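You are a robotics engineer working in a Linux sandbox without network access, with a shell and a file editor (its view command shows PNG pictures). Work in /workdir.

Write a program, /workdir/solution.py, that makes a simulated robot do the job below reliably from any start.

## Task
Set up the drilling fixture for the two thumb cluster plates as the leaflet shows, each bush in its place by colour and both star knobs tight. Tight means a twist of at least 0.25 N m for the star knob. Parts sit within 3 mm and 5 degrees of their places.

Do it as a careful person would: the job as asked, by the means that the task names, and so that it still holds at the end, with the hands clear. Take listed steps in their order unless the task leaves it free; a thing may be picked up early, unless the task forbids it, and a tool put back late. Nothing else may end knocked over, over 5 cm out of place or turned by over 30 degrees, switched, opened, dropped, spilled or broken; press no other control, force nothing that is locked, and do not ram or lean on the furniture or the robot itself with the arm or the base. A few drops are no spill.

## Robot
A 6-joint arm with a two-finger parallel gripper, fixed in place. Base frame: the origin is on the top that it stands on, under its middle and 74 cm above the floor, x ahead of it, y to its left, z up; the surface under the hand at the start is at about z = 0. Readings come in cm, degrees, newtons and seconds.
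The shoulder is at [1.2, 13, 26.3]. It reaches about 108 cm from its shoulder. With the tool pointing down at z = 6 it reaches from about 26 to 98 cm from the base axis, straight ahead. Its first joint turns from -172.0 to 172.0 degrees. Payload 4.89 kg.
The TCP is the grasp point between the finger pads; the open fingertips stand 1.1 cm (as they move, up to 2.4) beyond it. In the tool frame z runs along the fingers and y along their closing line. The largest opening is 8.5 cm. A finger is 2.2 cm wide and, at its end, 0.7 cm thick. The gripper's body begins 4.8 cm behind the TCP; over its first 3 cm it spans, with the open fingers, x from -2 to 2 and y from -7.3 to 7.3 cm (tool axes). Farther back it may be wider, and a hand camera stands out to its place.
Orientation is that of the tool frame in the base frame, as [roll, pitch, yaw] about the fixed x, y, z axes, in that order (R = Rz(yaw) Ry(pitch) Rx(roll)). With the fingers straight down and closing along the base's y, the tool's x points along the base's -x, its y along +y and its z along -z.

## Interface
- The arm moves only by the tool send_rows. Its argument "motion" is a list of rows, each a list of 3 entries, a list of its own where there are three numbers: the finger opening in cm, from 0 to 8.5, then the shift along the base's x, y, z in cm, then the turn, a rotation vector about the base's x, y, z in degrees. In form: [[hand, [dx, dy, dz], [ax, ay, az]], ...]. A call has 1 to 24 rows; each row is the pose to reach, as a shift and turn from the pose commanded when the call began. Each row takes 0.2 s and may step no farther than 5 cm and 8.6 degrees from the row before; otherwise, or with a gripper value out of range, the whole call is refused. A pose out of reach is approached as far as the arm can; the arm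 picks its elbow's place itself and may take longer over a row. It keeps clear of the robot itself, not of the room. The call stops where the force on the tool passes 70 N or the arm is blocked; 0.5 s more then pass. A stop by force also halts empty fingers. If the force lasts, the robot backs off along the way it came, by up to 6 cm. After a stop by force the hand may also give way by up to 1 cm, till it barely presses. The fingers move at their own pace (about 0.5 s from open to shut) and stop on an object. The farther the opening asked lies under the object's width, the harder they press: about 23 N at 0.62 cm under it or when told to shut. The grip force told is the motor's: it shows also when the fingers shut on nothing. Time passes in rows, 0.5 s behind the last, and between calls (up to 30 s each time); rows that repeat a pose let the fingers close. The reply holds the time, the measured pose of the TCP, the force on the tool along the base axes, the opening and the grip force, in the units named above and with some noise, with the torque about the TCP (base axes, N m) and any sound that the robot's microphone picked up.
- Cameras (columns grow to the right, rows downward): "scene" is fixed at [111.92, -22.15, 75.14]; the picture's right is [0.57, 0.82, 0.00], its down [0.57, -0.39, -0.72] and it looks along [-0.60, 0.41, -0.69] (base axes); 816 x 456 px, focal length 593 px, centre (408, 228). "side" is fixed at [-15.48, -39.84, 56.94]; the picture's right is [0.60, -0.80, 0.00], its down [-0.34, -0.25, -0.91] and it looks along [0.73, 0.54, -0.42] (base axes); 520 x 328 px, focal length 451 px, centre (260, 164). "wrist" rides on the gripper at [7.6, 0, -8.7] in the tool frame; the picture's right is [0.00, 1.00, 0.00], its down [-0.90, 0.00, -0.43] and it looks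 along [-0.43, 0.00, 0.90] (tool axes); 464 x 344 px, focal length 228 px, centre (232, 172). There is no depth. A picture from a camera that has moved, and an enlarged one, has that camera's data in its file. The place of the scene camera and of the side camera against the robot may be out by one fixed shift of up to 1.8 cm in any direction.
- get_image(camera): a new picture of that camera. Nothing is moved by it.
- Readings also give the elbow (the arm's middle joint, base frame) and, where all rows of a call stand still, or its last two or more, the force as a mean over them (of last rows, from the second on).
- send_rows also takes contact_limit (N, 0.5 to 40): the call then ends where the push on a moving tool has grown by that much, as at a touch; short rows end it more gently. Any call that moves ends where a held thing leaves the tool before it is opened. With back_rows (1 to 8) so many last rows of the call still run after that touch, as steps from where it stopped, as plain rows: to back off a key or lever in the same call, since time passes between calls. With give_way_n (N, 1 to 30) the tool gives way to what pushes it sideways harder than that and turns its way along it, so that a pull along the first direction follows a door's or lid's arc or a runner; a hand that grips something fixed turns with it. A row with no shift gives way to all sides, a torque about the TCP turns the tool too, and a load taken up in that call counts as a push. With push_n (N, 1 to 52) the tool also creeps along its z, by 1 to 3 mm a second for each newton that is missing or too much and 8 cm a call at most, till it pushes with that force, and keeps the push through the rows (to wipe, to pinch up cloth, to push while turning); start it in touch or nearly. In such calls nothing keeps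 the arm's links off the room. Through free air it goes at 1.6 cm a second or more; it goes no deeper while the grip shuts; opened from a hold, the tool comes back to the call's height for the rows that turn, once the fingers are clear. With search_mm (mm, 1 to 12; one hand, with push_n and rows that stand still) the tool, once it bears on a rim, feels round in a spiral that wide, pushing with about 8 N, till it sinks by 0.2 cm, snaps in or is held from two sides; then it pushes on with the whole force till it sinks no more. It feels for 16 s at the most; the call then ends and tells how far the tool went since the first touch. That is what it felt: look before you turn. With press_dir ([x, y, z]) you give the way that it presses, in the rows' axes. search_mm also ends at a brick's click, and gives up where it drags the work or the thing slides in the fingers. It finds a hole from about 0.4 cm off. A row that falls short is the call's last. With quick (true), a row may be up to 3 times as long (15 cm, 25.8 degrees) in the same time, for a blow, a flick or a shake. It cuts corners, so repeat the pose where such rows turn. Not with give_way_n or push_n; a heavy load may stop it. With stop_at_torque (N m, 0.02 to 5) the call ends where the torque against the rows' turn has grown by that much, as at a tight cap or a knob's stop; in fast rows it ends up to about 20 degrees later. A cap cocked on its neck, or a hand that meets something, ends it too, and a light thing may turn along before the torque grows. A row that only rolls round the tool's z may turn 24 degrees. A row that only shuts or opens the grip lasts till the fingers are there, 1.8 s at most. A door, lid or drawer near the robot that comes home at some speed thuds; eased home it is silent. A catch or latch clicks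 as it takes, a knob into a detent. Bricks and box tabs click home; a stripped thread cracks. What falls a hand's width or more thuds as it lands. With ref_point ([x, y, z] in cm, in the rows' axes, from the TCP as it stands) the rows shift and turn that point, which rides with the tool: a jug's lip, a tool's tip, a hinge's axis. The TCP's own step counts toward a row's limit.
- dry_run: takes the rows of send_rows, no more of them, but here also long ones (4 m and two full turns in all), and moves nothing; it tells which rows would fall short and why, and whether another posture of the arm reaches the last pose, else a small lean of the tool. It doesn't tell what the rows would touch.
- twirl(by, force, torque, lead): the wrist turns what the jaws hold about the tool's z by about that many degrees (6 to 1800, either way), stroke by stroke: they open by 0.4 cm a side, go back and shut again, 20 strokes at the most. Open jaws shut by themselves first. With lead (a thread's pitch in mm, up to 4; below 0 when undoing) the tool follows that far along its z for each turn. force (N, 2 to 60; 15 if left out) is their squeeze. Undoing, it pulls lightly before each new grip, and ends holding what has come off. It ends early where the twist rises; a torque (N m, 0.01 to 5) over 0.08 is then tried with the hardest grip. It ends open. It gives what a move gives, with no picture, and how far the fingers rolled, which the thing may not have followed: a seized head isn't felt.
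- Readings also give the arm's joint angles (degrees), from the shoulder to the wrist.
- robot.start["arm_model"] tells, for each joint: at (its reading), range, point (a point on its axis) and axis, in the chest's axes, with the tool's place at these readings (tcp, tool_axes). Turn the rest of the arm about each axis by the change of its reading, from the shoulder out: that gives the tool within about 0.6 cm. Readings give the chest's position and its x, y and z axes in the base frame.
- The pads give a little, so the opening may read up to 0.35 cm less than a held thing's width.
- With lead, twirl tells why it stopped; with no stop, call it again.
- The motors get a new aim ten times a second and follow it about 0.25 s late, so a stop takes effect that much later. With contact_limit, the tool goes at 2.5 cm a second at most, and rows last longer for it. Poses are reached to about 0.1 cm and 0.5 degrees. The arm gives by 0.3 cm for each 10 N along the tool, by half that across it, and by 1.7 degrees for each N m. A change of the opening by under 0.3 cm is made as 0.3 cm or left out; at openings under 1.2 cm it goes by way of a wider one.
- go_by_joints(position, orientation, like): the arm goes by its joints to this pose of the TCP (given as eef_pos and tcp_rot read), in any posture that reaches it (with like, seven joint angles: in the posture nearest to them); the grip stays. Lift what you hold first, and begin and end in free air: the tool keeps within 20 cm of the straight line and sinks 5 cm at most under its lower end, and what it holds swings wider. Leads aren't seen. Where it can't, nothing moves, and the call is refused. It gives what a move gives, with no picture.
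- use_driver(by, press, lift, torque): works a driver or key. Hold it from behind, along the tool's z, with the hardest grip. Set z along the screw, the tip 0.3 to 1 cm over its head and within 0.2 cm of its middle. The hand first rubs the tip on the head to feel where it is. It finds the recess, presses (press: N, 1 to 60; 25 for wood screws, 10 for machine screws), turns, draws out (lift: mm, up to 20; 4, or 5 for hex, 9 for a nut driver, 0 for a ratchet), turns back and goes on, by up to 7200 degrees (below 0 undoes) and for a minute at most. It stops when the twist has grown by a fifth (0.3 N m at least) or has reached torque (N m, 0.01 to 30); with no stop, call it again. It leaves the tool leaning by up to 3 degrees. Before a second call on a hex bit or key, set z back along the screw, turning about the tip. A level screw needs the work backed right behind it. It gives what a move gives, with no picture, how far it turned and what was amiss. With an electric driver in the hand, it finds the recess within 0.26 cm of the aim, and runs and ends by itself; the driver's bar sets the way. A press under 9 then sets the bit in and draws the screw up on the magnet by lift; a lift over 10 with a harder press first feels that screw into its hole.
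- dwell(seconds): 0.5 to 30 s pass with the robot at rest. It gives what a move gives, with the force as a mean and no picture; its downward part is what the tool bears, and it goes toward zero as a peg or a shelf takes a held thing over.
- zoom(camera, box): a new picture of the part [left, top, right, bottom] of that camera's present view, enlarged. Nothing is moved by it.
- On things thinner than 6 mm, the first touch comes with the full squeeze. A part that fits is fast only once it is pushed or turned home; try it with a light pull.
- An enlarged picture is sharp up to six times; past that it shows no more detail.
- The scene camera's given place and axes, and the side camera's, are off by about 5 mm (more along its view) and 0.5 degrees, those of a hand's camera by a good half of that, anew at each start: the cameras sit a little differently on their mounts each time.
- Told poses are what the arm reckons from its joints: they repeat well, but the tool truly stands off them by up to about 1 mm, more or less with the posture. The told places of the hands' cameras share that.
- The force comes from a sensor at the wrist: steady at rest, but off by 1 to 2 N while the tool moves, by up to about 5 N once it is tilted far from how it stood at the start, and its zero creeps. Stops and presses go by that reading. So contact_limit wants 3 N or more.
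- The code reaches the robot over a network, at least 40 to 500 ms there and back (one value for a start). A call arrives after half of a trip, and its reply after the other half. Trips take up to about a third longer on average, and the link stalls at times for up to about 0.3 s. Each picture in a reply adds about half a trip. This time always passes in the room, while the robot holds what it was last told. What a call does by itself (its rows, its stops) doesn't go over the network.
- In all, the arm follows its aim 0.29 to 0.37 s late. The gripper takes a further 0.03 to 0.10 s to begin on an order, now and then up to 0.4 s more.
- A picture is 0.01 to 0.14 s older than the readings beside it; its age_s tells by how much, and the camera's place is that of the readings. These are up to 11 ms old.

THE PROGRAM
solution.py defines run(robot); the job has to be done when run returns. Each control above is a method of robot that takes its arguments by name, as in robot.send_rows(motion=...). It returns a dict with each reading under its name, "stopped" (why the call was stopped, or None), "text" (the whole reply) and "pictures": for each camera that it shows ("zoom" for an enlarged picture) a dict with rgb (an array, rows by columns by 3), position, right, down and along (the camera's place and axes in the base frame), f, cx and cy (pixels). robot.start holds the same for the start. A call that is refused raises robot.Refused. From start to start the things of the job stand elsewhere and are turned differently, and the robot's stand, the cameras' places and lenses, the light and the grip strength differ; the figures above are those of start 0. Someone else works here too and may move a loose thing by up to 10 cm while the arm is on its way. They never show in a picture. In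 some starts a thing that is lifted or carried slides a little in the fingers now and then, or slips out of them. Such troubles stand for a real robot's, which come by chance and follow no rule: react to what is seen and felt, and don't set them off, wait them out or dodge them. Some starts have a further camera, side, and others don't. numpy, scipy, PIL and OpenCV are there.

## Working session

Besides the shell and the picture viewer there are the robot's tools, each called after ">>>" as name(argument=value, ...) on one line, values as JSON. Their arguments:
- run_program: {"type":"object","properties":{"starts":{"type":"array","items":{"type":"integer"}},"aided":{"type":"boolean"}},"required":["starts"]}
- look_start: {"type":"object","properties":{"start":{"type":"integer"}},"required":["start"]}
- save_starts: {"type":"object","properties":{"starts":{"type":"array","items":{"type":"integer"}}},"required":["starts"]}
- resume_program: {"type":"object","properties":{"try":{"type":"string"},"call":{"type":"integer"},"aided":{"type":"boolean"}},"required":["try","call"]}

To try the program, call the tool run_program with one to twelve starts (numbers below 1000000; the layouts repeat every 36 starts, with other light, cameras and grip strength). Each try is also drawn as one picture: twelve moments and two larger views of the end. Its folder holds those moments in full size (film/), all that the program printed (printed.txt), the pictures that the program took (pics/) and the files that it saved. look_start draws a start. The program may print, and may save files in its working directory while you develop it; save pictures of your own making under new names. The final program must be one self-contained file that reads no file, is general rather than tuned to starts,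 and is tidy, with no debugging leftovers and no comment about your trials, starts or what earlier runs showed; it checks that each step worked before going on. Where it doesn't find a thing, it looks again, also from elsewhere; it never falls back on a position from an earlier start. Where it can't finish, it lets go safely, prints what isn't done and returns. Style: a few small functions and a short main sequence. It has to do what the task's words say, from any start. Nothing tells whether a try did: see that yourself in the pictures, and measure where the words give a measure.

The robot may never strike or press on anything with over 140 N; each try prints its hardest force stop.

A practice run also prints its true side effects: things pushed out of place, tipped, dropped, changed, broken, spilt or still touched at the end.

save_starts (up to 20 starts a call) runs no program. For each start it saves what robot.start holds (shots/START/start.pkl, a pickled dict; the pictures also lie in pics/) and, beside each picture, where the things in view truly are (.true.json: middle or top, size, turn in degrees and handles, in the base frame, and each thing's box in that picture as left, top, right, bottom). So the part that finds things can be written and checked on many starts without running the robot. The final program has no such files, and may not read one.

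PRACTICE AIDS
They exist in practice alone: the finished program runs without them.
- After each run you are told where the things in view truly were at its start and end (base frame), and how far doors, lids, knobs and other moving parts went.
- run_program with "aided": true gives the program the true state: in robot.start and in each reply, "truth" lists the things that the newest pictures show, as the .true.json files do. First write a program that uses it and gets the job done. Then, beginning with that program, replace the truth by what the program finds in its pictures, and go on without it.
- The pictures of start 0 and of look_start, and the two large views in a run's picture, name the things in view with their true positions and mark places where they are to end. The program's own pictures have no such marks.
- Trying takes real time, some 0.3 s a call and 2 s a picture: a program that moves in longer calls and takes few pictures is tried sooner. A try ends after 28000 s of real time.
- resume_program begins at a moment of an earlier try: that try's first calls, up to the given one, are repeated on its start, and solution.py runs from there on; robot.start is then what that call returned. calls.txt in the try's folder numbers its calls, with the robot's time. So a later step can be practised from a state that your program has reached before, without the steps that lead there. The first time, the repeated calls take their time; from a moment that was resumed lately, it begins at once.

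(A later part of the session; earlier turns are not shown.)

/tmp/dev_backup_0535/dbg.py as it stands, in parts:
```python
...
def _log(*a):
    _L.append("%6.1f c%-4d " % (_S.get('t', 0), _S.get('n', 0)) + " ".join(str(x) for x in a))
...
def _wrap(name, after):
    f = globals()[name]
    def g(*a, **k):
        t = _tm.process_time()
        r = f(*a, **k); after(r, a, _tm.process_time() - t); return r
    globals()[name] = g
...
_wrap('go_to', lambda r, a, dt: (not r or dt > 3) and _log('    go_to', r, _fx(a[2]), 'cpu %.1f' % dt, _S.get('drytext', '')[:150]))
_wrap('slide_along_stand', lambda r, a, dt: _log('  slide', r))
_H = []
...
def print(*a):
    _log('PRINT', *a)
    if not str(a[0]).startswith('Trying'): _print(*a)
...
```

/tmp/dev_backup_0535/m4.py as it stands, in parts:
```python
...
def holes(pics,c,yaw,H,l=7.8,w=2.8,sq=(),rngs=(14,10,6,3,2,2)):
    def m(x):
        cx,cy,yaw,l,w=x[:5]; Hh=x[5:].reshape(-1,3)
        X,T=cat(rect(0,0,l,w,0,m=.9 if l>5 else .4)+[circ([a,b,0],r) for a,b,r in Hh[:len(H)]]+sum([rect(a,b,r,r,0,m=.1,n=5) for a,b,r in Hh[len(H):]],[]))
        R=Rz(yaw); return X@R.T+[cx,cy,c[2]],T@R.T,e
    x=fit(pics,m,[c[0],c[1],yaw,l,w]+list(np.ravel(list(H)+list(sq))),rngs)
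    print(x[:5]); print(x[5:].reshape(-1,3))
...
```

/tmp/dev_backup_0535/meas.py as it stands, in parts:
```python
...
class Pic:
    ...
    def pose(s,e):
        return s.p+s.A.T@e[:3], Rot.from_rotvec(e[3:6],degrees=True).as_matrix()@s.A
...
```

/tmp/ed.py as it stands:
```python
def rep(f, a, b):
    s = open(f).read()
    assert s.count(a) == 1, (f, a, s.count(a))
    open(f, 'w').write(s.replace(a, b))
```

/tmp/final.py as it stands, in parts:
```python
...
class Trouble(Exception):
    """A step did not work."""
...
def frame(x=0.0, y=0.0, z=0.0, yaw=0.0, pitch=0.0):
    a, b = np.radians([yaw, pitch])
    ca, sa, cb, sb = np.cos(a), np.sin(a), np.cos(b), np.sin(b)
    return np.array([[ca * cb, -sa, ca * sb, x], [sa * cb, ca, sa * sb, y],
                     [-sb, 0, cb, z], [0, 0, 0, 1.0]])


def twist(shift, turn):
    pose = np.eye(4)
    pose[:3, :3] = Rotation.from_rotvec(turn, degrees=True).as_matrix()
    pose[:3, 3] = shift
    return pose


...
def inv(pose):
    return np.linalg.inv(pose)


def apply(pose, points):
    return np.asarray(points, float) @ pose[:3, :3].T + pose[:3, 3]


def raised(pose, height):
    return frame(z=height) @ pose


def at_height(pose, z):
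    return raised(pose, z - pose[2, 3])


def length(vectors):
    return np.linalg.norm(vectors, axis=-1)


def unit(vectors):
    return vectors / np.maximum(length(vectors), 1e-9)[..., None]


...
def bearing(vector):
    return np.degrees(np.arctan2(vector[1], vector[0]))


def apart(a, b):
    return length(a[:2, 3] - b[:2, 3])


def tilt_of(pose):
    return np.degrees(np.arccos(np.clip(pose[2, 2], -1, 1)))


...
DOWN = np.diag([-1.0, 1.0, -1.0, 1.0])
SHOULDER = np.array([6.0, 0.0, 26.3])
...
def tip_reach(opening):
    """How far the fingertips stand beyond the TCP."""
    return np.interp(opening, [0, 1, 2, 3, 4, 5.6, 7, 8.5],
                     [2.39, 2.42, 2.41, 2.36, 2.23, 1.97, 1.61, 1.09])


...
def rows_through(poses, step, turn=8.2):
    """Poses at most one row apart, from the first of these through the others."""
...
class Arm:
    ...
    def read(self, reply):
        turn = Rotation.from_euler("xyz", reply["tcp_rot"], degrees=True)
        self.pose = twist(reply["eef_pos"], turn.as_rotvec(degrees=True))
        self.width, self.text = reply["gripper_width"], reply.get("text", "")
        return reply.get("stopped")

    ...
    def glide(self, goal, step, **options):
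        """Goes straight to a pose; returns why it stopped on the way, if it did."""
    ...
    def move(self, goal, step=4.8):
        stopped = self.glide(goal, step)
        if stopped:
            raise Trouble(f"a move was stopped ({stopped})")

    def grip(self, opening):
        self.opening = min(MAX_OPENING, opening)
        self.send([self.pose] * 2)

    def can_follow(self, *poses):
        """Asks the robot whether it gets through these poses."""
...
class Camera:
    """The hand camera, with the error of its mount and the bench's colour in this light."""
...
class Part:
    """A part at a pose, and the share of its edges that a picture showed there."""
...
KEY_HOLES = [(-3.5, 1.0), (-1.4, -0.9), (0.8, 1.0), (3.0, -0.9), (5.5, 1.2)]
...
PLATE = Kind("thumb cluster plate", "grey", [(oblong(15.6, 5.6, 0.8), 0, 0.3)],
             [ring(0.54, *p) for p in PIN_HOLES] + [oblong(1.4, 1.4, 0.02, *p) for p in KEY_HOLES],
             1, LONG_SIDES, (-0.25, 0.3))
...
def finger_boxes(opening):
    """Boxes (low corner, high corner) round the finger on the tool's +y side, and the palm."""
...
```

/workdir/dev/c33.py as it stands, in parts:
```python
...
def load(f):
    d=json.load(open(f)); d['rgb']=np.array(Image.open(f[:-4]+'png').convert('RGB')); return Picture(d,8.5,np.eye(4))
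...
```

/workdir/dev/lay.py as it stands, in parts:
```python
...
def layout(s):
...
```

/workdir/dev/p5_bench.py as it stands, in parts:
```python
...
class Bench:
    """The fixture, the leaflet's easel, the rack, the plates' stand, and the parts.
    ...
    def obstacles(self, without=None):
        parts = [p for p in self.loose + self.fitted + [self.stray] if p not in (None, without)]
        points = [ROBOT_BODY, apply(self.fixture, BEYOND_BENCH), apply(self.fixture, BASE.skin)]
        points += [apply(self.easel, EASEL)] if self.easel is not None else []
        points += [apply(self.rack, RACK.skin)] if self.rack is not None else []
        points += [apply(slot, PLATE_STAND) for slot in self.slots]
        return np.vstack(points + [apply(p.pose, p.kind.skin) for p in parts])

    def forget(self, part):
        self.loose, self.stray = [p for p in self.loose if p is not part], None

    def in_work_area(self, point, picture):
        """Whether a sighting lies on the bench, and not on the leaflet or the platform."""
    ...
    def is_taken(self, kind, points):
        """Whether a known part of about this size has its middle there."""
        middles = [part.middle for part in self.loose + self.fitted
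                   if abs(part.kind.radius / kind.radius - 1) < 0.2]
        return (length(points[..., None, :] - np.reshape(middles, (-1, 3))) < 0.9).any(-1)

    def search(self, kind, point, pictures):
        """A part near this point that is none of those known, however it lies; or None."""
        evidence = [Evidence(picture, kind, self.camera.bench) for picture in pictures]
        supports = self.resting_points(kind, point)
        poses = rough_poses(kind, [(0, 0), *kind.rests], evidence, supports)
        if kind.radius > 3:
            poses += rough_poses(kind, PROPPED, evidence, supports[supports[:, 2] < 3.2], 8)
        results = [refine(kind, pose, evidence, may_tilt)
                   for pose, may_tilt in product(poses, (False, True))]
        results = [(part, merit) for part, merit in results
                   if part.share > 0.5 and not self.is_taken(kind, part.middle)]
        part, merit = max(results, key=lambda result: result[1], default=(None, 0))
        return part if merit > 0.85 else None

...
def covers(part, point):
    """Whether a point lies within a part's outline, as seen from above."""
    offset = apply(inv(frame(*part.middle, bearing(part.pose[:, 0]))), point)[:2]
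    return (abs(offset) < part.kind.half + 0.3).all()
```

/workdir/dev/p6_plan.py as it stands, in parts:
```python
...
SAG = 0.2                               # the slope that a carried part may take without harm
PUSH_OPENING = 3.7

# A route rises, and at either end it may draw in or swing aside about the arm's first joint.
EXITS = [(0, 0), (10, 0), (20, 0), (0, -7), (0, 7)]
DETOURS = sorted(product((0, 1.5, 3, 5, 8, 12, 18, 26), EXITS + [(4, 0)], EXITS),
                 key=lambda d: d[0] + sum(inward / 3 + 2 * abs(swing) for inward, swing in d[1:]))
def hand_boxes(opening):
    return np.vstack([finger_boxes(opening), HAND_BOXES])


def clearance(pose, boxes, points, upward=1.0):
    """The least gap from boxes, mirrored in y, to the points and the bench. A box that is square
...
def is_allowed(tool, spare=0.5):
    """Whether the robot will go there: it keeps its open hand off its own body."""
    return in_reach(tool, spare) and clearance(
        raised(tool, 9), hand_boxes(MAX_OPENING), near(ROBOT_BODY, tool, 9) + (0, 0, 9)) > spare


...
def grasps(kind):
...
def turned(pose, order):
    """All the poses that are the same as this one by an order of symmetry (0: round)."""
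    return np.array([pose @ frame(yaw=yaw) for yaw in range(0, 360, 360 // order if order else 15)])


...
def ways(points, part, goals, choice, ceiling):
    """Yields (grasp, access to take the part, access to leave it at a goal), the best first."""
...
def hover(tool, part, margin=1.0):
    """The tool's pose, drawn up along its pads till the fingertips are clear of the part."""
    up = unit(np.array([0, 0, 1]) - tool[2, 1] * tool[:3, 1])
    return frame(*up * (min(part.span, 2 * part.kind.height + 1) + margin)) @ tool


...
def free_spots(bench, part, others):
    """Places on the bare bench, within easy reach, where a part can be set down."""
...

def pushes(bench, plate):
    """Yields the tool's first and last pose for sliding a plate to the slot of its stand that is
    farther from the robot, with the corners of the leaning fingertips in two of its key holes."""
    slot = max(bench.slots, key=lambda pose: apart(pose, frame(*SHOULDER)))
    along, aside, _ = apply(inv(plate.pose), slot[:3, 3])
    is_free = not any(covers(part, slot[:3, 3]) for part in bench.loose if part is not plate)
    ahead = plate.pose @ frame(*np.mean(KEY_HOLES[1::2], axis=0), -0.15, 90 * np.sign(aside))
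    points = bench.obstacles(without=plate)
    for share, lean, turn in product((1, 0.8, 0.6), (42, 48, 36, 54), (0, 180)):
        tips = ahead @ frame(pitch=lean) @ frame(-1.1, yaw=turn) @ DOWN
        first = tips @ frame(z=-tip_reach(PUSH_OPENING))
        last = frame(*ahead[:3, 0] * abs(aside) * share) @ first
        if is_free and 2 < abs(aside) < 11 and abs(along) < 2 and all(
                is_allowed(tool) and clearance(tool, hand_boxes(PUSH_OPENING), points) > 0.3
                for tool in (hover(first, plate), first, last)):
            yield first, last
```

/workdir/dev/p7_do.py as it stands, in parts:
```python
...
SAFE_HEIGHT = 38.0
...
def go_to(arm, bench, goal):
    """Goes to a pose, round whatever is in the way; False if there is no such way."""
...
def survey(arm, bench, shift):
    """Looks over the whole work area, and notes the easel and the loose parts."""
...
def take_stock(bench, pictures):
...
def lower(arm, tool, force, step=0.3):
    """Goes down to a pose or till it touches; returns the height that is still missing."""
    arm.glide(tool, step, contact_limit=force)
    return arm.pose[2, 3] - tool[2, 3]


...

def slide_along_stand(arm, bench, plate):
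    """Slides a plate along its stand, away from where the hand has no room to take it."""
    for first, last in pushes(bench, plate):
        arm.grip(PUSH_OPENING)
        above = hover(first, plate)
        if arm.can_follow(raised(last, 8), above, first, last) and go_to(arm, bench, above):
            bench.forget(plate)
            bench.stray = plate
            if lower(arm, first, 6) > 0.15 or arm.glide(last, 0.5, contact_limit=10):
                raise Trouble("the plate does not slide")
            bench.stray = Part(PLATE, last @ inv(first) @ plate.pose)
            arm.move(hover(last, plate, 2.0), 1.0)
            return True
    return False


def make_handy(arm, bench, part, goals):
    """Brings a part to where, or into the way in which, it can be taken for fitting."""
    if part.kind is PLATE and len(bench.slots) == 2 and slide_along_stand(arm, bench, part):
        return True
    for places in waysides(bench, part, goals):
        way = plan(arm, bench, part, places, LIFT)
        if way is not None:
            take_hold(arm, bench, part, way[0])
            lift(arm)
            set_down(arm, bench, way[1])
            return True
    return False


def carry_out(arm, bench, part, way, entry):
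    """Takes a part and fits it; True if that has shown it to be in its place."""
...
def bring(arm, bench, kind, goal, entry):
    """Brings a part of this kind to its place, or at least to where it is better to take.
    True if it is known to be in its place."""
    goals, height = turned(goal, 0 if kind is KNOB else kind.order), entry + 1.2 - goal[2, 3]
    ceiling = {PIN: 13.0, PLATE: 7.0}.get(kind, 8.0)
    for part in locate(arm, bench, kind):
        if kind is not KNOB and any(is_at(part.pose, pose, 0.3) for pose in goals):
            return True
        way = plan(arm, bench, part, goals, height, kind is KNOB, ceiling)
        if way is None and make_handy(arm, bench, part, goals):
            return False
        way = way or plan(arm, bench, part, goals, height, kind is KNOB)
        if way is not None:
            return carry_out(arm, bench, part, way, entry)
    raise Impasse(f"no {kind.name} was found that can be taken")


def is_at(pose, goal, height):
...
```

View /workdir/runs/038_start64/film.png

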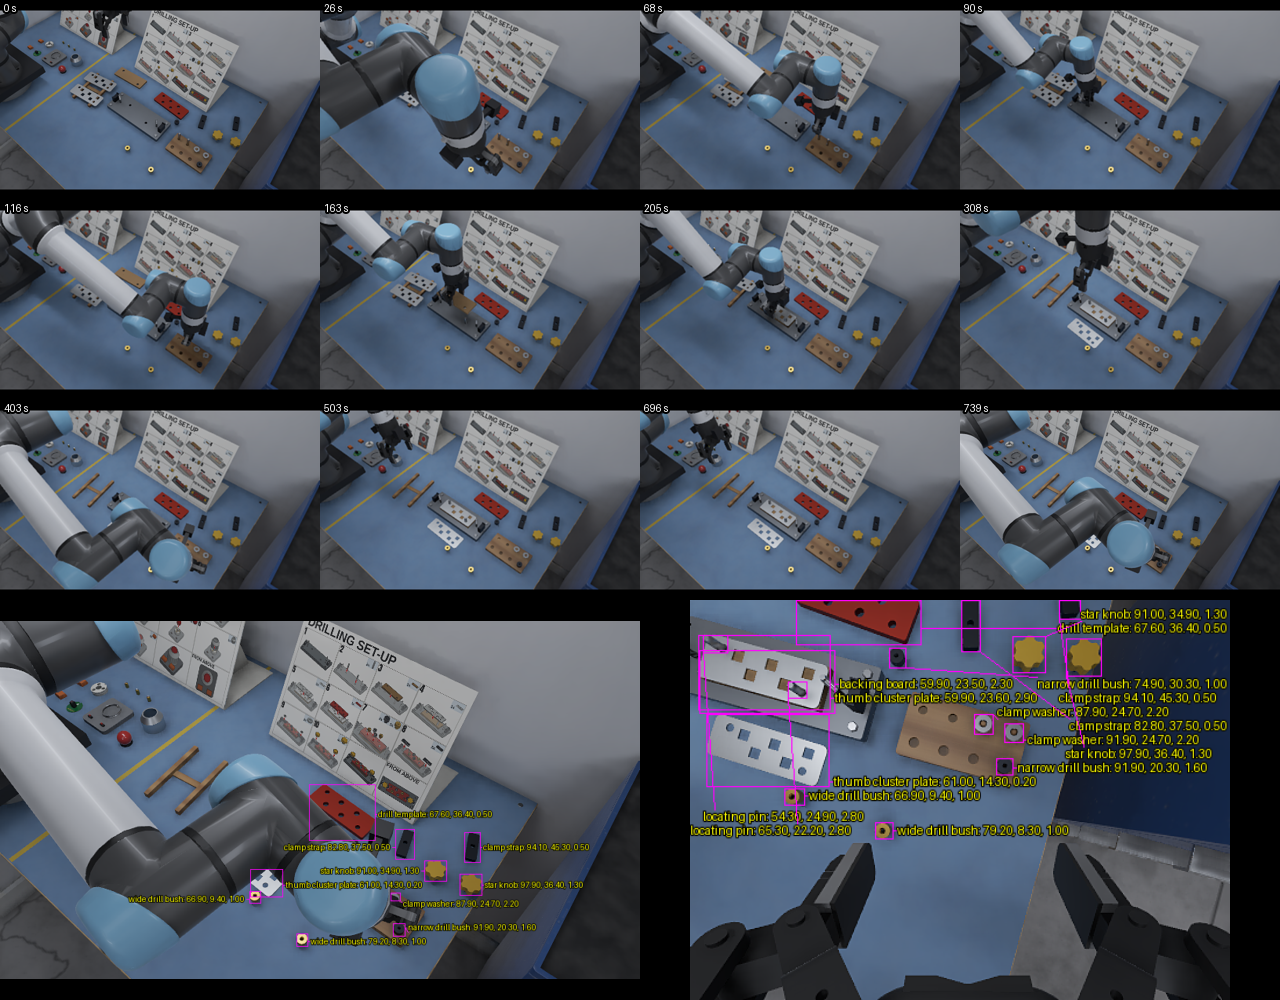

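```bash
cd /workdir; cat dev/drop.py; cat dev/short.py; grep -n "force\|Trying" runs/038_start96/log.txt | cut -c1-330; for s in 71 86 89 80; do echo == $s; grep -h "Trying\|HUNT" runs/038_start$s/log.txt | cut -c1-230; done; sed -n 56,72p runs/038_start64/log.txt | cut -c1-250; sed -n 150,180p runs/038_start64/calls.txt | cut -c1-150
```

```text
# forced drops, for testing the recovery
import time as _t2
_R = np.random.default_rng(int(_t2.time() * 1000) % 100000)
_lift = lift
def lift(arm):
    _S['drops'] = _S.get('drops', 0)
    _S['doom'] = int(_R.integers(3, 26)) if _R.random() < (0.55 if _S['drops'] < 1 else 0.2) else None
    _lift(arm)
_send = Arm.send
def _snd(arm, rows, **o):
    d = _S.get('doom')
    if arm.load is None or d is None or o: return _send(arm, rows, **o)
    if d >= len(rows):
        _S['doom'] = d - len(rows); return _send(arm, rows)
    _S['doom'] = None; _S['drops'] += 1
    m = arm.motion(rows[:d + 1] + rows[d:d + 1] * 6)
    for r in m[max(0, d - 1):d + 3]: r[0] = min(8.5, arm.load.take.width + 1.5)
    arm.read(arm.robot.send_rows(motion=m))
    _log('  DROP', arm.load.kind.name, _fx(arm.pose @ arm.load.pose))
    return 'the held thing left the tool'
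Arm.send = _snd
_step = do_step
def do_step(arm, bench, kind, goal, entry):
    _S['drops'] = 0
    try: _step(arm, bench, kind, goal, entry)
    except Trouble as t: print('FAILED', t); bench.stray = None

def tighten(arm, goal):
    check_hold(arm); arm.read(arm.robot.twirl(by=400, force=20, torque=KNOB_TORQUE, lead=PITCH_MM))

LEAFLET = LEAFLET[:4]
29:  67.2 c55       send_rows {'contact_limit': 8} | stopped in row 4: the force on the tool changed by as much as was asked; the commanded pose now lies on the row's line, as far along as the tool got [-5.56  1.4   7.47] [ 0.2 -0.4  0.6] w 0.95 []
51: 136.8 c102      send_rows {'contact_limit': 4} | stopped in row 8: the force on the tool changed by as much as was asked; the commanded pose now lies on the row's line, as far along as the tool got [-5.32 12.66  2.56] [0.5 0.1 0. ] w 5.59 []
118: 430.1 c294  PRINT Trying again: the black bush is no longer where it was.
122: 444.0 c306  PRINT Trying again: the black bush is no longer where it was.
154: 582.4 c397      send_rows {'contact_limit': 4} | stopped in row 8: the force on the tool changed by as much as was asked; the commanded pose now lies on the row's line, as far along as the tool got [31.6  -9.44  2.32] [-0.3 -0.8  0.6] w 6.38 []
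170: 660.5 c448  PRINT Trying again: a move was stopped (stopped in row 4: the held thing left the tool; the commanded pose is now the measured one).
204: 803.1 c549  PRINT Trying again: a move was stopped (stopped in row 5: the held thing left the tool; the commanded pose is now the measured one).
211: 850.0 c581      send_rows {'contact_limit': 5} | stopped in row 6: the force on the tool changed by as much as was asked; the commanded pose now lies on the row's line, as far along as the tool got [-9.77  0.03  9.96] [-0.4 -0.7  2.1] w 3.91 []
215: 855.5 c585      send_rows {'contact_limit': 5} | stopped in row 3: the force on the tool changed by as much as was asked; the commanded pose now lies on the row's line, as far along as the tool got [-9.78  0.01  9.94] [ 0.1 -1.   1.3] w 3.91 []
216: 923.0 c586      twirl {'by': 1800, 'force': 14, 'torque': 0.4, 'lead': 1.25} | fingers rolled: 1000.0 strokes: 7 [-9.74 -0.05  9.64] [-0.7 -1.   1.5] w 5.85 []
217: 987.4 c587      twirl {'by': 1800, 'force': 14, 'torque': 0.4, 'lead': 1.25} | fingers rolled: 900.0 strokes: 6 [-9.8   0.02  9.25] [-0.8 -0.5  1.3] w 5.85 []
218:1010.1 c588      twirl {'by': 1800, 'force': 14, 'torque': 0.4, 'lead': 1.25} | stops so far: 1, the hardest at 70 N stopped: the force on the tool passed its limit at 70 N (the readings are from after the stop); the commanded pose is now the measured one fingers rolled: 180.0 strokes: 2 [-9.74  0.03  9.2 ] [-0.3 -1.3  1.2] 
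219:1024.5 c589      twirl {'by': 1800, 'force': 14, 'torque': 0.4, 'lead': 1.25} | stops so far: 1, the hardest at 70 N fingers rolled: 38.0 strokes: 2 stopped: the twist at the wrist rose to the torque asked for [-9.78  0.03  9.17] [-0.3 -0.8  1.1] w 5.85 []
227:1057.5 c613      send_rows {'contact_limit': 5} | stops so far: 1, the hardest at 70 N stopped in row 7: the force on the tool changed by as much as was asked; the commanded pose now lies on the row's line, as far along as the tool got [9.81 0.02 9.93] [-0.3 -1.   2.5] w 3.91 []
231:1063.1 c617      send_rows {'contact_limit': 5} | stops so far: 1, the hardest at 70 N stopped in row 3: the force on the tool changed by as much as was asked; the commanded pose now lies on the row's line, as far along as the tool got [9.82 0.05 9.91] [ 0.  -0.5  1.5] w 3.91 []
232:1128.1 c618      twirl {'by': 1800, 'force': 14, 'torque': 0.4, 'lead': 1.25} | stops so far: 1, the hardest at 70 N fingers rolled: 990.0 strokes: 7 [9.87 0.03 9.5 ] [-0.7 -1.1  1.7] w 5.85 []
233:1193.1 c619      twirl {'by': 1800, 'force': 14, 'torque': 0.4, 'lead': 1.25} | stops so far: 1, the hardest at 70 N fingers rolled: 900.0 strokes: 6 [9.85 0.05 9.3 ] [-0.7 -0.7  1.6] w 5.85 []
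234:1229.4 c620      twirl {'by': 1800, 'force': 14, 'torque': 0.4, 'lead': 1.25} | stops so far: 1, the hardest at 70 N fingers rolled: 226.0 strokes: 4 stopped: the twist at the wrist rose to the torque asked for [9.83 0.05 9.24] [-1.  -1.   1.7] w 5.85 []
== 71
 158.2 c102  PRINT Trying again: the backing board is no longer where it was.
 915.4 c472    HUNT star knob at [ 11.81 -15.83   2.  ] cpu 4 ('mid', array([71.67,  7.69,  1.19]), 'fx', array([ 11.86, -15.83,   1.19]), 'tilt 0 share 0.97') truth []
== 86
 344.4 c275    HUNT black bush at [ 13.53 -15.84   2.  ] cpu 3 ('mid', array([73.17,  9.07,  0.9 ]), 'fx', array([18.12, -9.45,  0.9 ]), 'tilt 0 share 0.84') truth []
 420.6 c335  PRINT Trying again: a move was stopped (stopped in row 1: the held thing left the tool; the commanded pose is now the measured one).
 435.9 c349    HUNT black bush at [ 13.54 -15.82   2.  ] cpu 4 ('mid', array([68.94,  2.42,  0.85]), 'fx', array([ 13.89, -16.09,   0.85]), 'tilt 63 share 0.71') truth []
== 89
 431.4 c275  PRINT Trying again: the black bush is no longer where it was.
 496.9 c316    HUNT black bush at [ 19.51 -17.51   2.  ] cpu 4 ('mid', array([79.37,  6.13,  0.8 ]), 'fx', array([ 19.52, -17.42,   0.8 ]), 'tilt 63 share 0.83') truth []
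 750.1 c470    HUNT star knob at [  0.21 -19.84   2.  ] cpu 4 ('mid', array([60.07,  3.74,  1.31]), 'fx', array([  0.23, -19.8 ,   1.31]), 'tilt 0 share 0.96') truth []
1006.0 c530    HUNT star knob at [  6.13 -21.52   2.  ] cpu 4 ('mid', array([66.02,  2.05,  1.24]), 'fx', array([  6.17, -21.49,   1.24]), 'tilt 0 share 0.96') truth []
== 80
 234.5 c200    HUNT drill template at [21.09 13.5   2.  ] cpu 12 ('mid', array([ 76.52, -31.15,   0.44]), 'fx', array([21.07, 13.51,  0.44]), 'tilt 0 share 1.00') truth []
 443.3 c354  PRINT Trying again: the clamp strap is no longer where it was.
 186.2 c128      fit take_hold thumb cluster plate share 0.99 d [ 0.02 -0.03  0.  ] rot [0.   0.   0.12]
 189.7 c130      lower missing 0.00 w 6.80
 199.2 c137      fit look_in_hand thumb cluster plate share 0.96 d [-0.07 -0.14  0.  ] rot [ 0.    0.   -0.06]
 199.2 c137      fit look_in_hand thumb cluster plate share 0.95 d [-0.07 -0.14 -0.03] rot [-0.12 -0.29 -0.07]
 205.4 c140      lower missing 0.02 w 5.61
 208.6 c143      fit is_seen_at thumb cluster plate share 0.93 d [0.04 0.05 0.  ] rot [0.   0.   0.17]
 208.6 c143  DONE thumb cluster plate
 213.9 c148    near [('thumb cluster plate', [-25.8, 3.1, 1.4], 0.98)]
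 213.9 c149    plan thumb cluster plate [-25.85   3.09   1.4 ] tilt 0 to [0. 0. 3.] 0 cpu 0.3 dry 0 slant 0/0 tool [0.  0.  1.7] take 0.1/6.80 leave 1.1/6.80
 220.7 c153      fit take_hold thumb cluster plate share 0.99 d [ 0.01 -0.01  0.  ] rot [0.   0.   0.09]
 224.1 c155      lower missing 0.04 w 6.83
 233.0 c160      send_rows {} | stopped in row 9: the held thing left the tool; the commanded pose is now the measured one [ 0.04  0.05 13.17] [ 0.3 -0.1 -0.3] w 0.0 []
 233.0 c160  PRINT Trying again: a move was stopped (stopped in row 9: the held thing left the tool; the commanded pose is now the measured one).
 236.2 c163      fit is_seen_at thumb cluster plate share 0.51 d [-0.11  0.01  0.  ] rot [0.   0.   0.12]
 252.0 c176    HUNT thumb cluster plate at [0.08 0.   2.  ] cpu 12 ('mid', array([60.99, 14.23,  0.07]), 'fx', array([ 1.1 , -9.29,  0.07]), 'tilt 0 share 0.99') truth []
 252.0 c176    plan thumb cluster plate [ 1.1  -9.29 -0.08] tilt 0 to [0. 0. 3.] 0 cpu 0.6 dry 0 None
 252.0 c176    slide False
150 216.5 s dry_run
151 218.8 s send_rows
152 220.7 s send_rows
153 221.0 s zoom
154 222.4 s send_rows
155 224.1 s send_rows
156 226.2 s send_rows
157 227.9 s send_rows
158 228.5 s dry_run
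159 230.2 s send_rows
160 233.0 s send_rows
161 234.4 s send_rows
162 236.2 s send_rows
163 236.4 s zoom
164 238.3 s send_rows
165 238.7 s dry_run
166 240.0 s send_rows
167 241.7 s send_rows
168 242.0 s zoom
169 242.4 s dry_run
170 244.5 s send_rows
171 245.8 s send_rows
172 246.1 s zoom
173 246.6 s dry_run
174 247.9 s send_rows
175 252.0 s send_rows
176 252.3 s zoom
177 274.9 s send_rows
178 275.2 s dry_run
179 276.9 s send_rows
180 280.4 s send_rows
```

```bash
cd /workdir/dev; grep -h " cal \|stock" ../runs/038_start64/log.txt | cut -c1-900 | head -4; sed -n 1,44p p3_parts.py; sed -n 50,60p p2_pic.py; sed -n 115,156p p2_pic.py
```

```text
  25.5 c27   stock 15 [('drill template', [7.8, 12.6, 0.0]), ('backing board', [-17.0, 14.0, 0.0]), ('thumb cluster plate', [-24.6, -6.0, 1.4]), ('thumb cluster plate', [-25.6, 3.0, 1.4]), ('star knob', [31.3, 10.7, -0.0]), ('star knob', [38.1, 12.2, 0.0]), ('clamp strap', [34.4, 20.9, 0.0]), ('clamp strap', [23.1, 13.2, 0.0]), ('gold bush', [19.6, -15.9, 0.0]), ('gold bush', [7.2, -14.1, 0.0]), ('black bush', [32.1, -3.8, 0.6]), ('clamp washer', [32.1, 0.5, 2.0]), ('clamp washer', [28.2, 0.5, 2.0]), ('locating pin', [20.1, 0.5, 0.6]), ('locating pin', [24.1, 0.5, 0.6])] easel [ 0.83 19.5   0.  ]
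  49.4 c42   cal [59.91 23.52  0.  ] -0.05 [-0.25  0.01 -0.37] [ 0.27 -0.05  0.1 ]
  49.4 c42   stock 15 [('drill template', [7.7, 12.8, 0.0]), ('backing board', [-17.1, 14.2, 0.0]), ('thumb cluster plate', [-24.8, -6.0, 1.4]), ('thumb cluster plate', [-25.8, 3.1, 1.4]), ('star knob', [31.1, 11.4, 0.0]), ('star knob', [38.0, 12.9, 0.0]), ('clamp strap', [34.3, 21.7, 0.0]), ('clamp strap', [22.9, 13.9, 0.0]), ('gold bush', [19.4, -15.2, 0.0]), ('gold bush', [7.0, -14.1, 0.0]), ('black bush', [32.0, -3.1, 0.6]), ('clamp washer', [32.0, 1.2, 2.0]), ('clamp washer', [28.0, 1.2, 2.0]), ('locating pin', [20.0, 1.2, 0.6]), ('locating pin', [24.0, 1.2, 0.6])] easel [ 0.83 19.83  0.  ]
 297.3 c200  stock 11 [('drill template', [7.7, 12.8, 0.0]), ('thumb cluster plate', [1.1, -9.2, 0.0]), ('star knob', [31.1, 11.4, 0.0]), ('star knob', [38.0, 12.9, 0.0]), ('clamp strap', [34.2, 21.7, 0.0]), ('clamp strap', [22.9, 14.0, -0.0]), ('gold bush', [19.4, -15.2, 0.0]), ('gold bush', [7.1, -14.1, 0.0]), ('black bush', [32.0, -3.1, 0.6]), ('clamp washer', [32.0, 1.2, 2.0]), ('clamp washer', [28.0, 1.2, 2.0])] easel [ 0.83 19.83  0.  ]


# ---------------------------------------------------------------- the parts

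def ring(radius, x=0.0, y=0.0):
    angles = np.linspace(0, 2 * np.pi, 48 if np.max(radius) > 0.7 else 24, endpoint=False)
    return np.c_[x + radius * np.cos(angles), y + radius * np.sin(angles)]


def oblong(long, wide, corner, x=0.0, y=0.0, spacing=0.25):
    """The outline of a rectangle with round corners, anticlockwise."""
    points = []
    for i, (sx, sy) in enumerate([(1, 1), (-1, 1), (-1, -1), (1, -1)]):
        angles = np.radians(90 * i + np.linspace(0, 90, 5))
        points += list(np.c_[sx * (long / 2 - corner) + corner * np.cos(angles),
                             sy * (wide / 2 - corner) + corner * np.sin(angles)])
    points = np.array(points + points[:1])
    run = np.r_[0, np.cumsum(length(np.diff(points, axis=0)))]
    at = np.linspace(0, run[-1], int(run[-1] / spacing), endpoint=False)
    return np.c_[x + np.interp(at, run, points[:, 0]), y + np.interp(at, run, points[:, 1])]


def star():
    angles = np.arange(0, 360, 3.0)
    radius = np.interp(abs(wrap(angles, 60)), [9, 12, 15, 18, 21, 24, 30],
                       [2.0, 1.965, 1.865, 1.755, 1.686, 1.641, 1.611])
    return radius[:, None] * np.c_[np.cos(np.radians(angles)), np.sin(np.radians(angles))]


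def surface(solids, spacing=0.35):
    """Points all over the walls and tops of some upright prisms."""
    points = []
    for outline, bottom, top in solids:
        for z in np.linspace(bottom, top, int((top - bottom) / 0.6) + 2):
            points += [(x, y, z) for x, y in outline]
        polygon = outline.astype(np.float32)
        grid = product(*(np.arange(a, b, spacing) for a, b in zip(outline.min(0), outline.max(0))))
        points += [(x, y, top) for x, y in grid if cv2.pointPolygonTest(polygon, (x, y), False) > 0]
    return np.array(points)


def sheet(corner, side, other_side, spacing=0.7):
    """Points all over a parallelogram."""
    u, v = (np.linspace(0, 1, int(length(np.array(s)) / spacing) + 2) for s in (side, other_side))
        return sample(self.rgb, pixels).reshape(points.shape)


class Camera:
    """The hand camera, with the error of its mount and the bench's colour in this light."""

    def __init__(self, arm):
        self.arm, self.error, self.bench = arm, np.eye(4), None

    def take(self, *box):
        reply = self.arm.robot.zoom(camera="wrist", box=[float(side) for side in box])


class TopView:
    """Pictures laid flat on a level plane, and sorted into colour classes."""

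    def __init__(self, pictures, bench, centre, size, scale):
        self.pictures, self.pose, self.scale = pictures, centre, scale
        self.size = np.round(np.array(size) * scale).astype(int)
        points = self.points(np.stack(np.meshgrid(*map(np.arange, self.size)), -1))
        self.rgb = np.zeros(points.shape, np.float32)
        self.source = np.full(points.shape[:2], -1)
        steepest = np.full(points.shape[:2], LEAST_STEEPNESS)
        for i, picture in enumerate(pictures):
            steep = unit(picture.eye - points)[..., 2]
            take = picture.inside(picture.pixels(points)) & (steep > steepest)
            self.rgb[take] = picture.colours(points)[take]
            self.source[take], steepest[take] = i, steep[take]
        self.seen = (self.source >= 0).astype(np.float32)
        classes = colour_classes(cv2.GaussianBlur(self.rgb, (0, 0), 0.7), bench)
        self.classes = {name: (c * self.seen).astype(np.float32) for name, c in classes.items()}

    def points(self, cells):
        xy = (np.asarray(cells) - (self.size - 1) / 2) / self.scale
        return apply(self.pose, np.concatenate([xy, np.zeros_like(xy[..., :1])], -1))

    def cells(self, points):
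        return apply(inv(self.pose), points)[..., :2] * self.scale + (self.size - 1) / 2

    def share(self, colour, point, radius):
        """How much of the surroundings of this point has this colour."""
        spots = self.cells(point + np.c_[ring(radius), np.zeros(len(ring(radius)))])
        return float(sample(self.classes[colour], spots[None]).mean())

    def shows(self, points):
        cells = self.cells(points)
        inside = ((cells > 0) & (cells < self.size - 1)).all()
        return bool(inside and sample(self.seen, cells[None]).all())

    def picture_at(self, point):
        column, row = np.round(self.cells(point)).astype(int)
        return self.pictures[self.source[row, column]] if self.shows(point[None]) else None
```

```bash
cd /workdir/dev; cat > /tmp/e1.py <<'E'
from ed import rep
f='/workdir/dev/p6_plan.py'
rep(f,'''PUSH_OPENING = 3.7
''','''PUSH_OPENING, DRAG_LENGTH = 3.7, 6.0
''')
rep(f,'''product((0, 1.5, 3, 5, 8, 12, 18, 26)''','''product((0, 1.5, 3.2, 5, 8, 12, 18, 26)''')
s=open(f).read()
i=s.index('def pushes(')
s=s[:i]+'''def stroke(points, part, edge, lean, turn, shift, opening):
    """The tool's first and last pose for moving the lower edge of the leaning fingertips from
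    this place by a shift, or None if the hand has no room for that."""
    tips = edge @ frame(pitch=lean) @ frame(-1.1 if lean else 0, yaw=turn) @ DOWN
    first = tips @ frame(z=-tip_reach(opening))
    last = frame(*shift) @ first
    is_clear = all(is_allowed(tool) and clearance(tool, hand_boxes(opening), points) > 0.3
                   for tool in (hover(first, part), first, last))
    return (first, last) if is_clear else None


def pushes(bench, plate):
    """Yields strokes that slide a plate to the slot of its stand that is farther from the robot,
    with the corners of the fingertips in two of its key holes."""
    slot = max(bench.slots, key=lambda pose: apart(pose, frame(*SHOULDER)))
    along, aside, _ = apply(inv(plate.pose), slot[:3, 3])
    is_free = not any(covers(part, slot[:3, 3]) for part in bench.loose if part is not plate)
    edge = plate.pose @ frame(*np.mean(KEY_HOLES[1::2], axis=0), -0.15, 90 * np.sign(aside))
    points = bench.obstacles(without=plate)
    if is_free and 2 < abs(aside) < 11 and abs(along) < 2:
        for share, lean, turn in product((1, 0.8, 0.6), (42, 48, 36, 54), (0, 180)):
            shift = edge[:3, 0] * abs(aside) * share
            yield stroke(points, plate, edge, lean, turn, shift, PUSH_OPENING)


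def drags(bench, part):
    """Yields strokes that drag a part toward a free spot, with the shut fingertips on its top."""
    points, skin = bench.obstacles(without=part), apply(part.pose, part.kind.skin)
    top = max(skin, key=lambda point: point[2] - length((point - part.middle)[:2]))
    others, outward = cKDTree(points), bearing(top - SHOULDER)
    for spot in free_spots(bench, part, cKDTree(points[:, :2])):
        shift = DRAG_LENGTH * unit((spot - part.middle) * (1, 1, 0))
        touches = [np.sum(others.query(skin + shift * share)[0] < 0.4)
                   for share in np.linspace(0, 1, 9)]
        if max(touches) == touches[0]:
            for lean, yaw, turn in product((0, 15, 30), range(0, 360, 30), (0, 180)):
                edge = raised(frame(*top, outward + yaw), 0.3)
                yield stroke(points, part, edge, lean, turn, shift, 0.0)
'''
open(f,'w').write(s)
f='/workdir/dev/p7_do.py'
s=open(f).read()
i=s.index('def slide_along_stand('); j=s.index('def make_handy(')
s=s[:i]+'''def shove(arm, bench, part, strokes, opening, **manner):
    """Moves a part with the fingertips, by the first of these strokes that the arm can make."""
    for first, last in islice(filter(None, strokes), 20):
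        arm.grip(opening)
        above = hover(first, part)
        if arm.can_follow(raised(last, 8), above, first, last) and go_to(arm, bench, above):
            bench.forget(part)
            bench.stray = part
            if lower(arm, first, 6) > 0.3 or arm.glide(last, 0.5, **manner):
                raise Trouble(f"the {part.kind.name} does not slide")
            bench.stray = Part(part.kind, last @ inv(first) @ part.pose)
            arm.move(hover(last, part, 2.0), 1.0)
            return True
    return False


'''+s[j:]
open(f,'w').write(s)
rep(f,'''    if part.kind is PLATE and len(bench.slots) == 2 and slide_along_stand(arm, bench, part):
        return True
''','''    if part.kind is PLATE and len(bench.slots) == 2:
        if shove(arm, bench, part, pushes(bench, part), PUSH_OPENING, contact_limit=10):
            return True
''')
rep(f,'''            return carry_out(arm, bench, part, way, entry)
''','''            return carry_out(arm, bench, part, way, entry)
        if shove(arm, bench, part, drags(bench, part), 0.0, push_n=6, press_dir=[0, 0, -1]):
            return False
''')
f='/workdir/dev/p5_bench.py'
rep(f,'''                   if part.share > 0.5 and not self.is_taken(kind, part.middle)]
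''','''                   if part.share > 0.5 and not self.is_taken(kind, part.middle)
                   and any(self.in_work_area(part.middle, picture) for picture in pictures)]
''')
rep('/workdir/dev/dbg.py',"_wrap('slide_along_stand', lambda r, a, dt: _log('  slide', r))","_wrap('shove', lambda r, a, dt: _log('  shove', a[2].kind.name, a[4], r, 'cpu %.1f' % dt))")
E
PYTHONPATH=/tmp python3 /tmp/e1.py
cat > res.py <<'E'

_ALL = [(kind, frame(x, y, z)) for kind, places, z, entry in LEAFLET for x, y in places]
LEAFLET = LEAFLET[3:4]
def prepare(arm):
    camera = Camera(arm); camera.error = twist([-0.25, 0.01, -0.37], [0.27, -0.05, 0.1])
    bench = Bench(camera, frame(59.91, 23.52, 0, -0.05))
    arm.move(at_height(arm.pose, SAFE_HEIGHT))
    take_stock(bench, survey(arm, bench, 0))
    bench.fitted = [Part(k, bench.fixture @ p) for k, p in _ALL[:4]]
    return bench
_S['sim'] = 480
E
./mk.sh dev res.py
```

```text
1725 /tmp/final.py
Python 3.13.15
```

>>> resume_program(try="runs/038_start64", call=175)

```text
start 64: the program ran to its end; ended at 492 s after 112 calls; force stops 0; side effects: none; picture: runs/039_start64/film.png
truly, at the start (base frame, cm): backing board middle [42.7, 37.7, 0.5], turned -178.0 degrees; thumb cluster plate middle [35.0, 17.5, 1.6], turned 5.0 degrees; thumb cluster plate middle [34.1, 26.6, 1.6], turned 7.0 degrees; drill template middle [67.6, 36.4, 0.5], turned -5.0 degrees; wide drill bush middle [66.9, 9.4, 1.0], turned -126.0 degrees; narrow drill bush middle [74.9, 30.3, 1.0], turned -3.0 degrees; narrow drill bush middle [91.9, 20.3, 1.6], turned 0.0 degrees; wide drill bush middle [79.2, 8.3, 1.0], turned -46.0 degrees; locating pin middle [79.9, 24.7, 3.0], turned 0.0 degrees; clamp strap middle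 [94.1, 45.3, 0.5], turned -69.0 degrees; clamp washer middle [87.9, 24.7, 2.2], turned 0.0 degrees; locating pin middle [83.9, 24.7, 3.0], turned 0.0 degrees; clamp strap middle [82.8, 37.5, 0.5], turned 107.0 degrees; clamp washer middle [91.9, 24.7, 2.2], turned 0.0 degrees; star knob middle [91.0, 34.9, 1.3], turned 102.0 degrees; star knob middle [97.9, 36.4, 1.3], turned -128.0 degrees
truly, at the end (base frame, cm): backing board middle [59.9, 23.5, 2.3], turned 0.0 degrees; thumb cluster plate middle [59.9, 23.6, 2.9], turned 0.0 degrees; thumb cluster plate middle [60.9, 14.2, 0.2], turned -2.0 degrees; drill template middle [67.6, 36.4, 0.5], turned -5.0 degrees; wide drill bush middle [66.9, 9.4, 1.0], turned -126.0 degrees; narrow drill bush middle [74.9, 30.3, 1.0], turned -3.0 degrees; narrow drill bush middle [91.9, 20.3, 1.6], turned 0.0 degrees; wide drill bush middle [79.2, 8.3, 1.0], turned -46.0 degrees; locating pin middle [54.3, 24.9, 2.8], turned 1.0 degrees; clamp strap middle [94.1, 45.3, 0.5], turned -69.0 degrees; clamp washer middle [87.9, 24.7, 2.2], turned 0.0 degrees; locating pin middle [65.3, 22.2, 2.8], turned 5.0 degrees; clamp strap middle [82.8, 37.5, 0.5], turned 107.0 degrees; clamp washer middle [91.9, 24.7, 2.2], turned 0.0 degrees; star knob middle [91.0, 34.9, 1.3], turned 102.0 degrees; star knob middle [97.9, 36.4, 1.3], turned -128.0 degrees
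 0, -1]):
       ~~~~~^^^^^^^^^^^^^^^^^^^^^^^^^^^^^^^^^^^^^^^^^^^^^^^^^^^^^^^^^^^^^^^^^^^^^^^^^^^
  File "solution.py", line 1757, in g
    r = f(*a, **k); after(r, a, _tm.process_time() - t); return r
  File "solution.py", line 1597, in shove
    if arm.can_follow(raised(last, 8), above, first, last) and go_to(arm, bench, above):
       ~~~~~~~~~~~~~~^^^^^^^^^^^^^^^^^^^^^^^^^^^^^^^^^^^^^
  File "solution.py", line 214, in can_follow
    return "fall short" not in self.robot.dry_run(motion=self.motion(rows))["text"]
                               ~~~~~~~~~~~~~~~~~~^^^^^^^^^^^^^^^^^^^^^^^^^^
  File "solution.py", line 1742, in g
    if _tm.time() - _T0 > _S.get('wall', 4200) or _S.get('t', 0) > _S.get('sim', 2400): raise RuntimeError('dev guard')
                                                                                        ^^^^^^^^^^^^^^^^^^^^^^^^^^^^^^^
RuntimeError: dev guard

t=492 retries=0 hunts=4 rss=287MB
```

```bash
cd /workdir; cut -c1-260 runs/039_start64/log.txt | grep -v " plan "
```

```text
 274.0 c22       fit standing_pins locating pin share 0.50 d [-0.21 -0.1   0.  ] rot [0. 0. 0.]
 274.0 c22   stock 11 [('drill template', [7.7, 12.8, 0.0]), ('thumb cluster plate', [1.1, -9.3, 0.0]), ('star knob', [31.1, 11.4, 0.0]), ('star knob', [38.0, 12.9, 0.0]), ('clamp strap', [34.2, 21.7, 0.0]), ('clamp strap', [22.9, 14.0, 0.0]), ('gold bush', [1
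 285.7 c27     near [('thumb cluster plate', [1.1, -9.3, 0.0], 1.0), ('gold bush', [7.1, -14.1, 0.0], 0.88)]
 303.4 c33       lower missing 0.05 w 0.00
 306.9 c34       send_rows {'push_n': 6, 'press_dir': [0, 0, -1]} |  1.0]] [ -4.3  -11.57   2.67] [3.5 2.3 6.4] w 0.0 []
 308.5 c35     shove thumb cluster plate 0.0 True cpu 0.1
 324.6 c48     HUNT thumb cluster plate at [ -4.4  -11.62   2.  ] cpu 9 ('mid', array([61.  , 14.27,  0.05]), 'fx', array([ 1.09, -9.25,  0.05]), 'tilt 0 share 0.99') truth []
 351.5 c54       lower missing -0.00 w 0.00
 355.2 c55       send_rows {'push_n': 6, 'press_dir': [0, 0, -1]} |  1.0]] [ -4.33 -11.56   2.66] [3.5 2.2 5.8] w 0.0 []
 356.9 c56     shove thumb cluster plate 0.0 True cpu 0.1
 372.9 c69     HUNT thumb cluster plate at [ -4.42 -11.63   2.  ] cpu 9 ('mid', array([60.98, 14.25,  0.05]), 'fx', array([ 1.08, -9.27,  0.05]), 'tilt 0 share 1.00') truth []
 399.9 c75       lower missing 0.01 w 0.00
 403.6 c76       send_rows {'push_n': 6, 'press_dir': [0, 0, -1]} |  1.0]] [ -4.38 -11.54   2.67] [3.6 1.4 5.7] w 0.0 []
 405.3 c77     shove thumb cluster plate 0.0 True cpu 0.2
 421.6 c90     HUNT thumb cluster plate at [ -4.43 -11.64   2.  ] cpu 10 ('mid', array([60.97, 14.25,  0.09]), 'fx', array([ 1.07, -9.27,  0.09]), 'tilt 0 share 1.00') truth []
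 451.1 c96       lower missing 0.03 w 0.00
 454.6 c97       send_rows {'push_n': 6, 'press_dir': [0, 0, -1]} |  1.0]] [ -4.33 -11.52   2.67] [4.1 0.9 6.2] w 0.0 []
 456.3 c98     shove thumb cluster plate 0.0 True cpu 0.2
 472.1 c111    HUNT thumb cluster plate at [ -4.44 -11.64   2.  ] cpu 10 ('mid', array([60.94, 14.26,  0.07]), 'fx', array([ 1.04, -9.26,  0.07]), 'tilt 0 share 1.00') truth []
 492.0 c112  Traceback (most recent call last):
  File "solution.py", line 1795, in run
    _run(_Robot(robot))
    ~~~~^^^^^^^^^^^^^^^
  File "solution.py", line 1721, in run
    do_step(arm, bench, kind, bench.fixture @ place, entry)
    ~~~~~~~^^^^^^^^^^^^^^^^^^^^^^^^^^^^^^^^^^^^^^^^^^^^^^^^
  File "solution.py", line 1757, in g
    r = f(*a, **k); after(r, a, _tm.process_time() - t); return r
  File "solution.py", line 1700, in do_step
    done = bring(arm, bench, kind, goal, entry)
  File "solution.py", line 1655, in bring
    if shove(arm, bench, part, drags(bench, part), 0.0, push_n=6, press_dir=[0, 0, -1]):
       ~~~~~^^^^^^^^^^^^^^^^^^^^^^^^^^^^^^^^^^^^^^^^^^^^^^^^^^^^^^^^^^^^^^^^^^^^^^^^^^^
  File "solution.py", line 1757, in g
    r = f(*a, **k); after(r, a, _tm.process_time() - t); return r
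  File "solution.py", line 1597, in shove
    if arm.can_follow(raised(last, 8), above, first, last) and go_to(arm, bench, above):
       ~~~~~~~~~~~~~~^^^^^^^^^^^^^^^^^^^^^^^^^^^^^^^^^^^^^
  File "solution.py", line 214, in can_follow
    return "fall short" not in self.robot.dry_run(motion=self.motion(rows))["text"]
                               ~~~~~~~~~~~~~~~~~~^^^^^^^^^^^^^^^^^^^^^^^^^^
  File "solution.py", line 1742, in g
    if _tm.time() - _T0 > _S.get('wall', 4200) or _S.get('t', 0) > _S.get('sim', 2400): raise RuntimeError('dev guard')
                                                                                        ^^^^^^^^^^^^^^^^^^^^^^^^^^^^^^^
RuntimeError: dev guard
```

```bash
cd /workdir/dev; cat > /tmp/e1.py <<'E'
from ed import rep
f='/workdir/dev/p6_plan.py'
rep(f,'''PUSH_OPENING, DRAG_LENGTH = 3.7, 6.0
''','''HOOK_OPENING = 3.7                      # at which the fingertips fit two key holes of a plate
''')
s=open(f).read()
i=s.index('def stroke(')
s=s[:i]+'''class Stroke:
    """A level move of the leaning fingertips' lower edge, from this place by a shift."""

    def __init__(self, edge, lean, turn, shift, opening):
        tips = edge @ frame(pitch=lean) @ frame(-1.1 if lean else 0, yaw=turn) @ DOWN
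        self.first, self.opening = tips @ frame(z=-tip_reach(opening)), opening
        self.last = frame(*shift) @ self.first

    def has_room(self, points, part):
        boxes, (tips, *_) = hand_boxes(self.opening), finger_boxes(self.opening)
        return all(is_allowed(tool) and clearance(tool, boxes[1:], points) > 0.3
                   and clearance(tool, tips[None], points, 4.0) > 0.3
                   for tool in (hover(self.first, part), *rows_through([self.first, self.last], 3),
                                self.first))


def hookings(plate, aside):
    """Strokes that slide a plate sideways, with the corners of the fingertips in two key holes."""
    edge = plate.pose @ frame(*np.mean(KEY_HOLES[1::2], axis=0), 0, 90 * np.sign(aside))
    edge = at_height(edge, max(0.1, plate.pose[2, 3] - 0.15))
    return [Stroke(edge, lean, turn, edge[:3, 0] * abs(aside), HOOK_OPENING)
            for lean, turn in product((42, 48, 36, 54), (0, 180))]


def along_stand(bench, plate):
    """Yields strokes that slide a plate to the slot of its stand that is farther from the robot."""
    slot = max(bench.slots, key=lambda pose: apart(pose, frame(*SHOULDER)))
    along, aside, _ = apply(inv(plate.pose), slot[:3, 3])
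    is_free = not any(covers(part, slot[:3, 3]) for part in bench.loose if part is not plate)
    for share in (1, 0.8, 0.6) if is_free and 2 < abs(aside) < 11 and abs(along) < 2 else ():
        yield from hookings(plate, aside * share)


def out_of_corner(bench, part, goals):
    """Yields strokes that slide a part, past everything, to where there is room to take it."""
    points, skin = bench.obstacles(without=part), apply(part.pose, part.kind.skin)
    others, foot = cKDTree(points[points[:, 2] > skin[:, 2].min() + 0.2]), skin[:, 2].min()
    upright = [grasp for grasp in grasps(part.kind) if grasp.style[1] % 30 == 0]
    for distance, yaw in product((2.5, 6, 12), range(0, 360, 30)):
        course = frame(*part.middle[:2], max(foot, 0) + 0.1, bearing(part.pose[:, 0]) + yaw)
        shift = course[:3, 0] * distance
        touches = [np.sum(others.query(skin + shift * share)[0] < 0.4)
                   for share in np.linspace(0, 1, 13)]
        slid = Part(part.kind, frame(*shift) @ part.pose)
        if max(touches) > touches[0] or not bench.is_on_top(slid.middle):
            continue
        if next(ways(points, slid, turned(slid.pose, 1), upright, 9.0), None):
            if part.kind is PLATE and yaw % 180 == 90 and tilt_of(part.pose) < 8:
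                yield from hookings(part, distance * np.sign(180 - yaw))
            x, y, _ = apply(inv(course), skin).T
            for gap, lean, toward in product((1.6, 2.6), (0, 20), range(0, 360, 90)):
                edge = course @ frame(x[abs(y) < 1.3].min() - gap, yaw=toward)
                for turn in (0, 180):
                    stroke = Stroke(edge, lean, turn, shift * (1 + (gap - 1) / distance), 0.0)
                    if clearance(stroke.first, hand_boxes(0.0), skin, 4.0) > 0.3:
                        yield stroke
'''
open(f,'w').write(s)
f='/workdir/dev/p7_do.py'
s=open(f).read()
i=s.index('def shove('); j=s.index('def make_handy(')
s=s[:i]+'''def shove(arm, bench, part, strokes):
    """Slides a part with the fingertips, by the first of these strokes that the arm can make."""
    points = bench.obstacles(without=part)
    for stroke in islice((stroke for stroke in strokes if stroke.has_room(points, part)), 20):
        first, last, above = stroke.first, stroke.last, hover(stroke.first, part)
        arm.grip(stroke.opening)
        if arm.can_follow(raised(last, 8), above, first, last) and go_to(arm, bench, above):
            bench.forget(part)
            bench.stray = part
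            if lower(arm, first, 6) > 0.15 or arm.glide(last, 0.5, contact_limit=10):
                raise Trouble(f"the {part.kind.name} does not slide")
            bench.stray = Part(part.kind, last @ inv(first) @ part.pose)
            arm.move(hover(last, part, 2.0), 1.0)
            return True
    return False


'''+s[j:]
open(f,'w').write(s)
rep(f,'''        if shove(arm, bench, part, pushes(bench, part), PUSH_OPENING, contact_limit=10):
''','''        if shove(arm, bench, part, along_stand(bench, part)):
''')
rep(f,'''        if shove(arm, bench, part, drags(bench, part), 0.0, push_n=6, press_dir=[0, 0, -1]):
''','''        if shove(arm, bench, part, out_of_corner(bench, part, goals)):
''')
rep('/workdir/dev/dbg.py',"a[2].kind.name, a[4], r,","a[2].kind.name, r,")
E
PYTHONPATH=/tmp python3 /tmp/e1.py; cat > c39.py <<'E'
from c21 import *
import pickle
# where is the bench's edge? from the survey of some runs
for s in (0,8,24,28,34):
    B=layout(s); print(s,B.fixture[:3,3],bearing(B.fixture[:,0]))
E
grep -n "bench" c21.py | head -3; python3 - <<'E'
import json,glob
T=json.load(open('/workdir/shots/28/pics/000_scene.true.json'))
print([t['name'] for t in (T if isinstance(T,list) else T['things'])])
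E
```

```text
7:    B.map=type('M',(),dict(classes={'bench':BM},scale=3,points=lambda s,c:apply(B.fixture,np.c_[(c-np.array([134.5,113.5]))/3,0*c[:,0]])))(); B.slots=[p.pose for p in B.loose if p.kind is PLATE]
['backing board', 'thumb cluster plate', 'thumb cluster plate', 'drill template', 'wide drill bush', 'narrow drill bush', 'narrow drill bush', 'wide drill bush', 'locating pin', 'clamp strap', 'clamp washer', 'locating pin', 'clamp strap', 'clamp washer', 'star knob', 'star knob']
```

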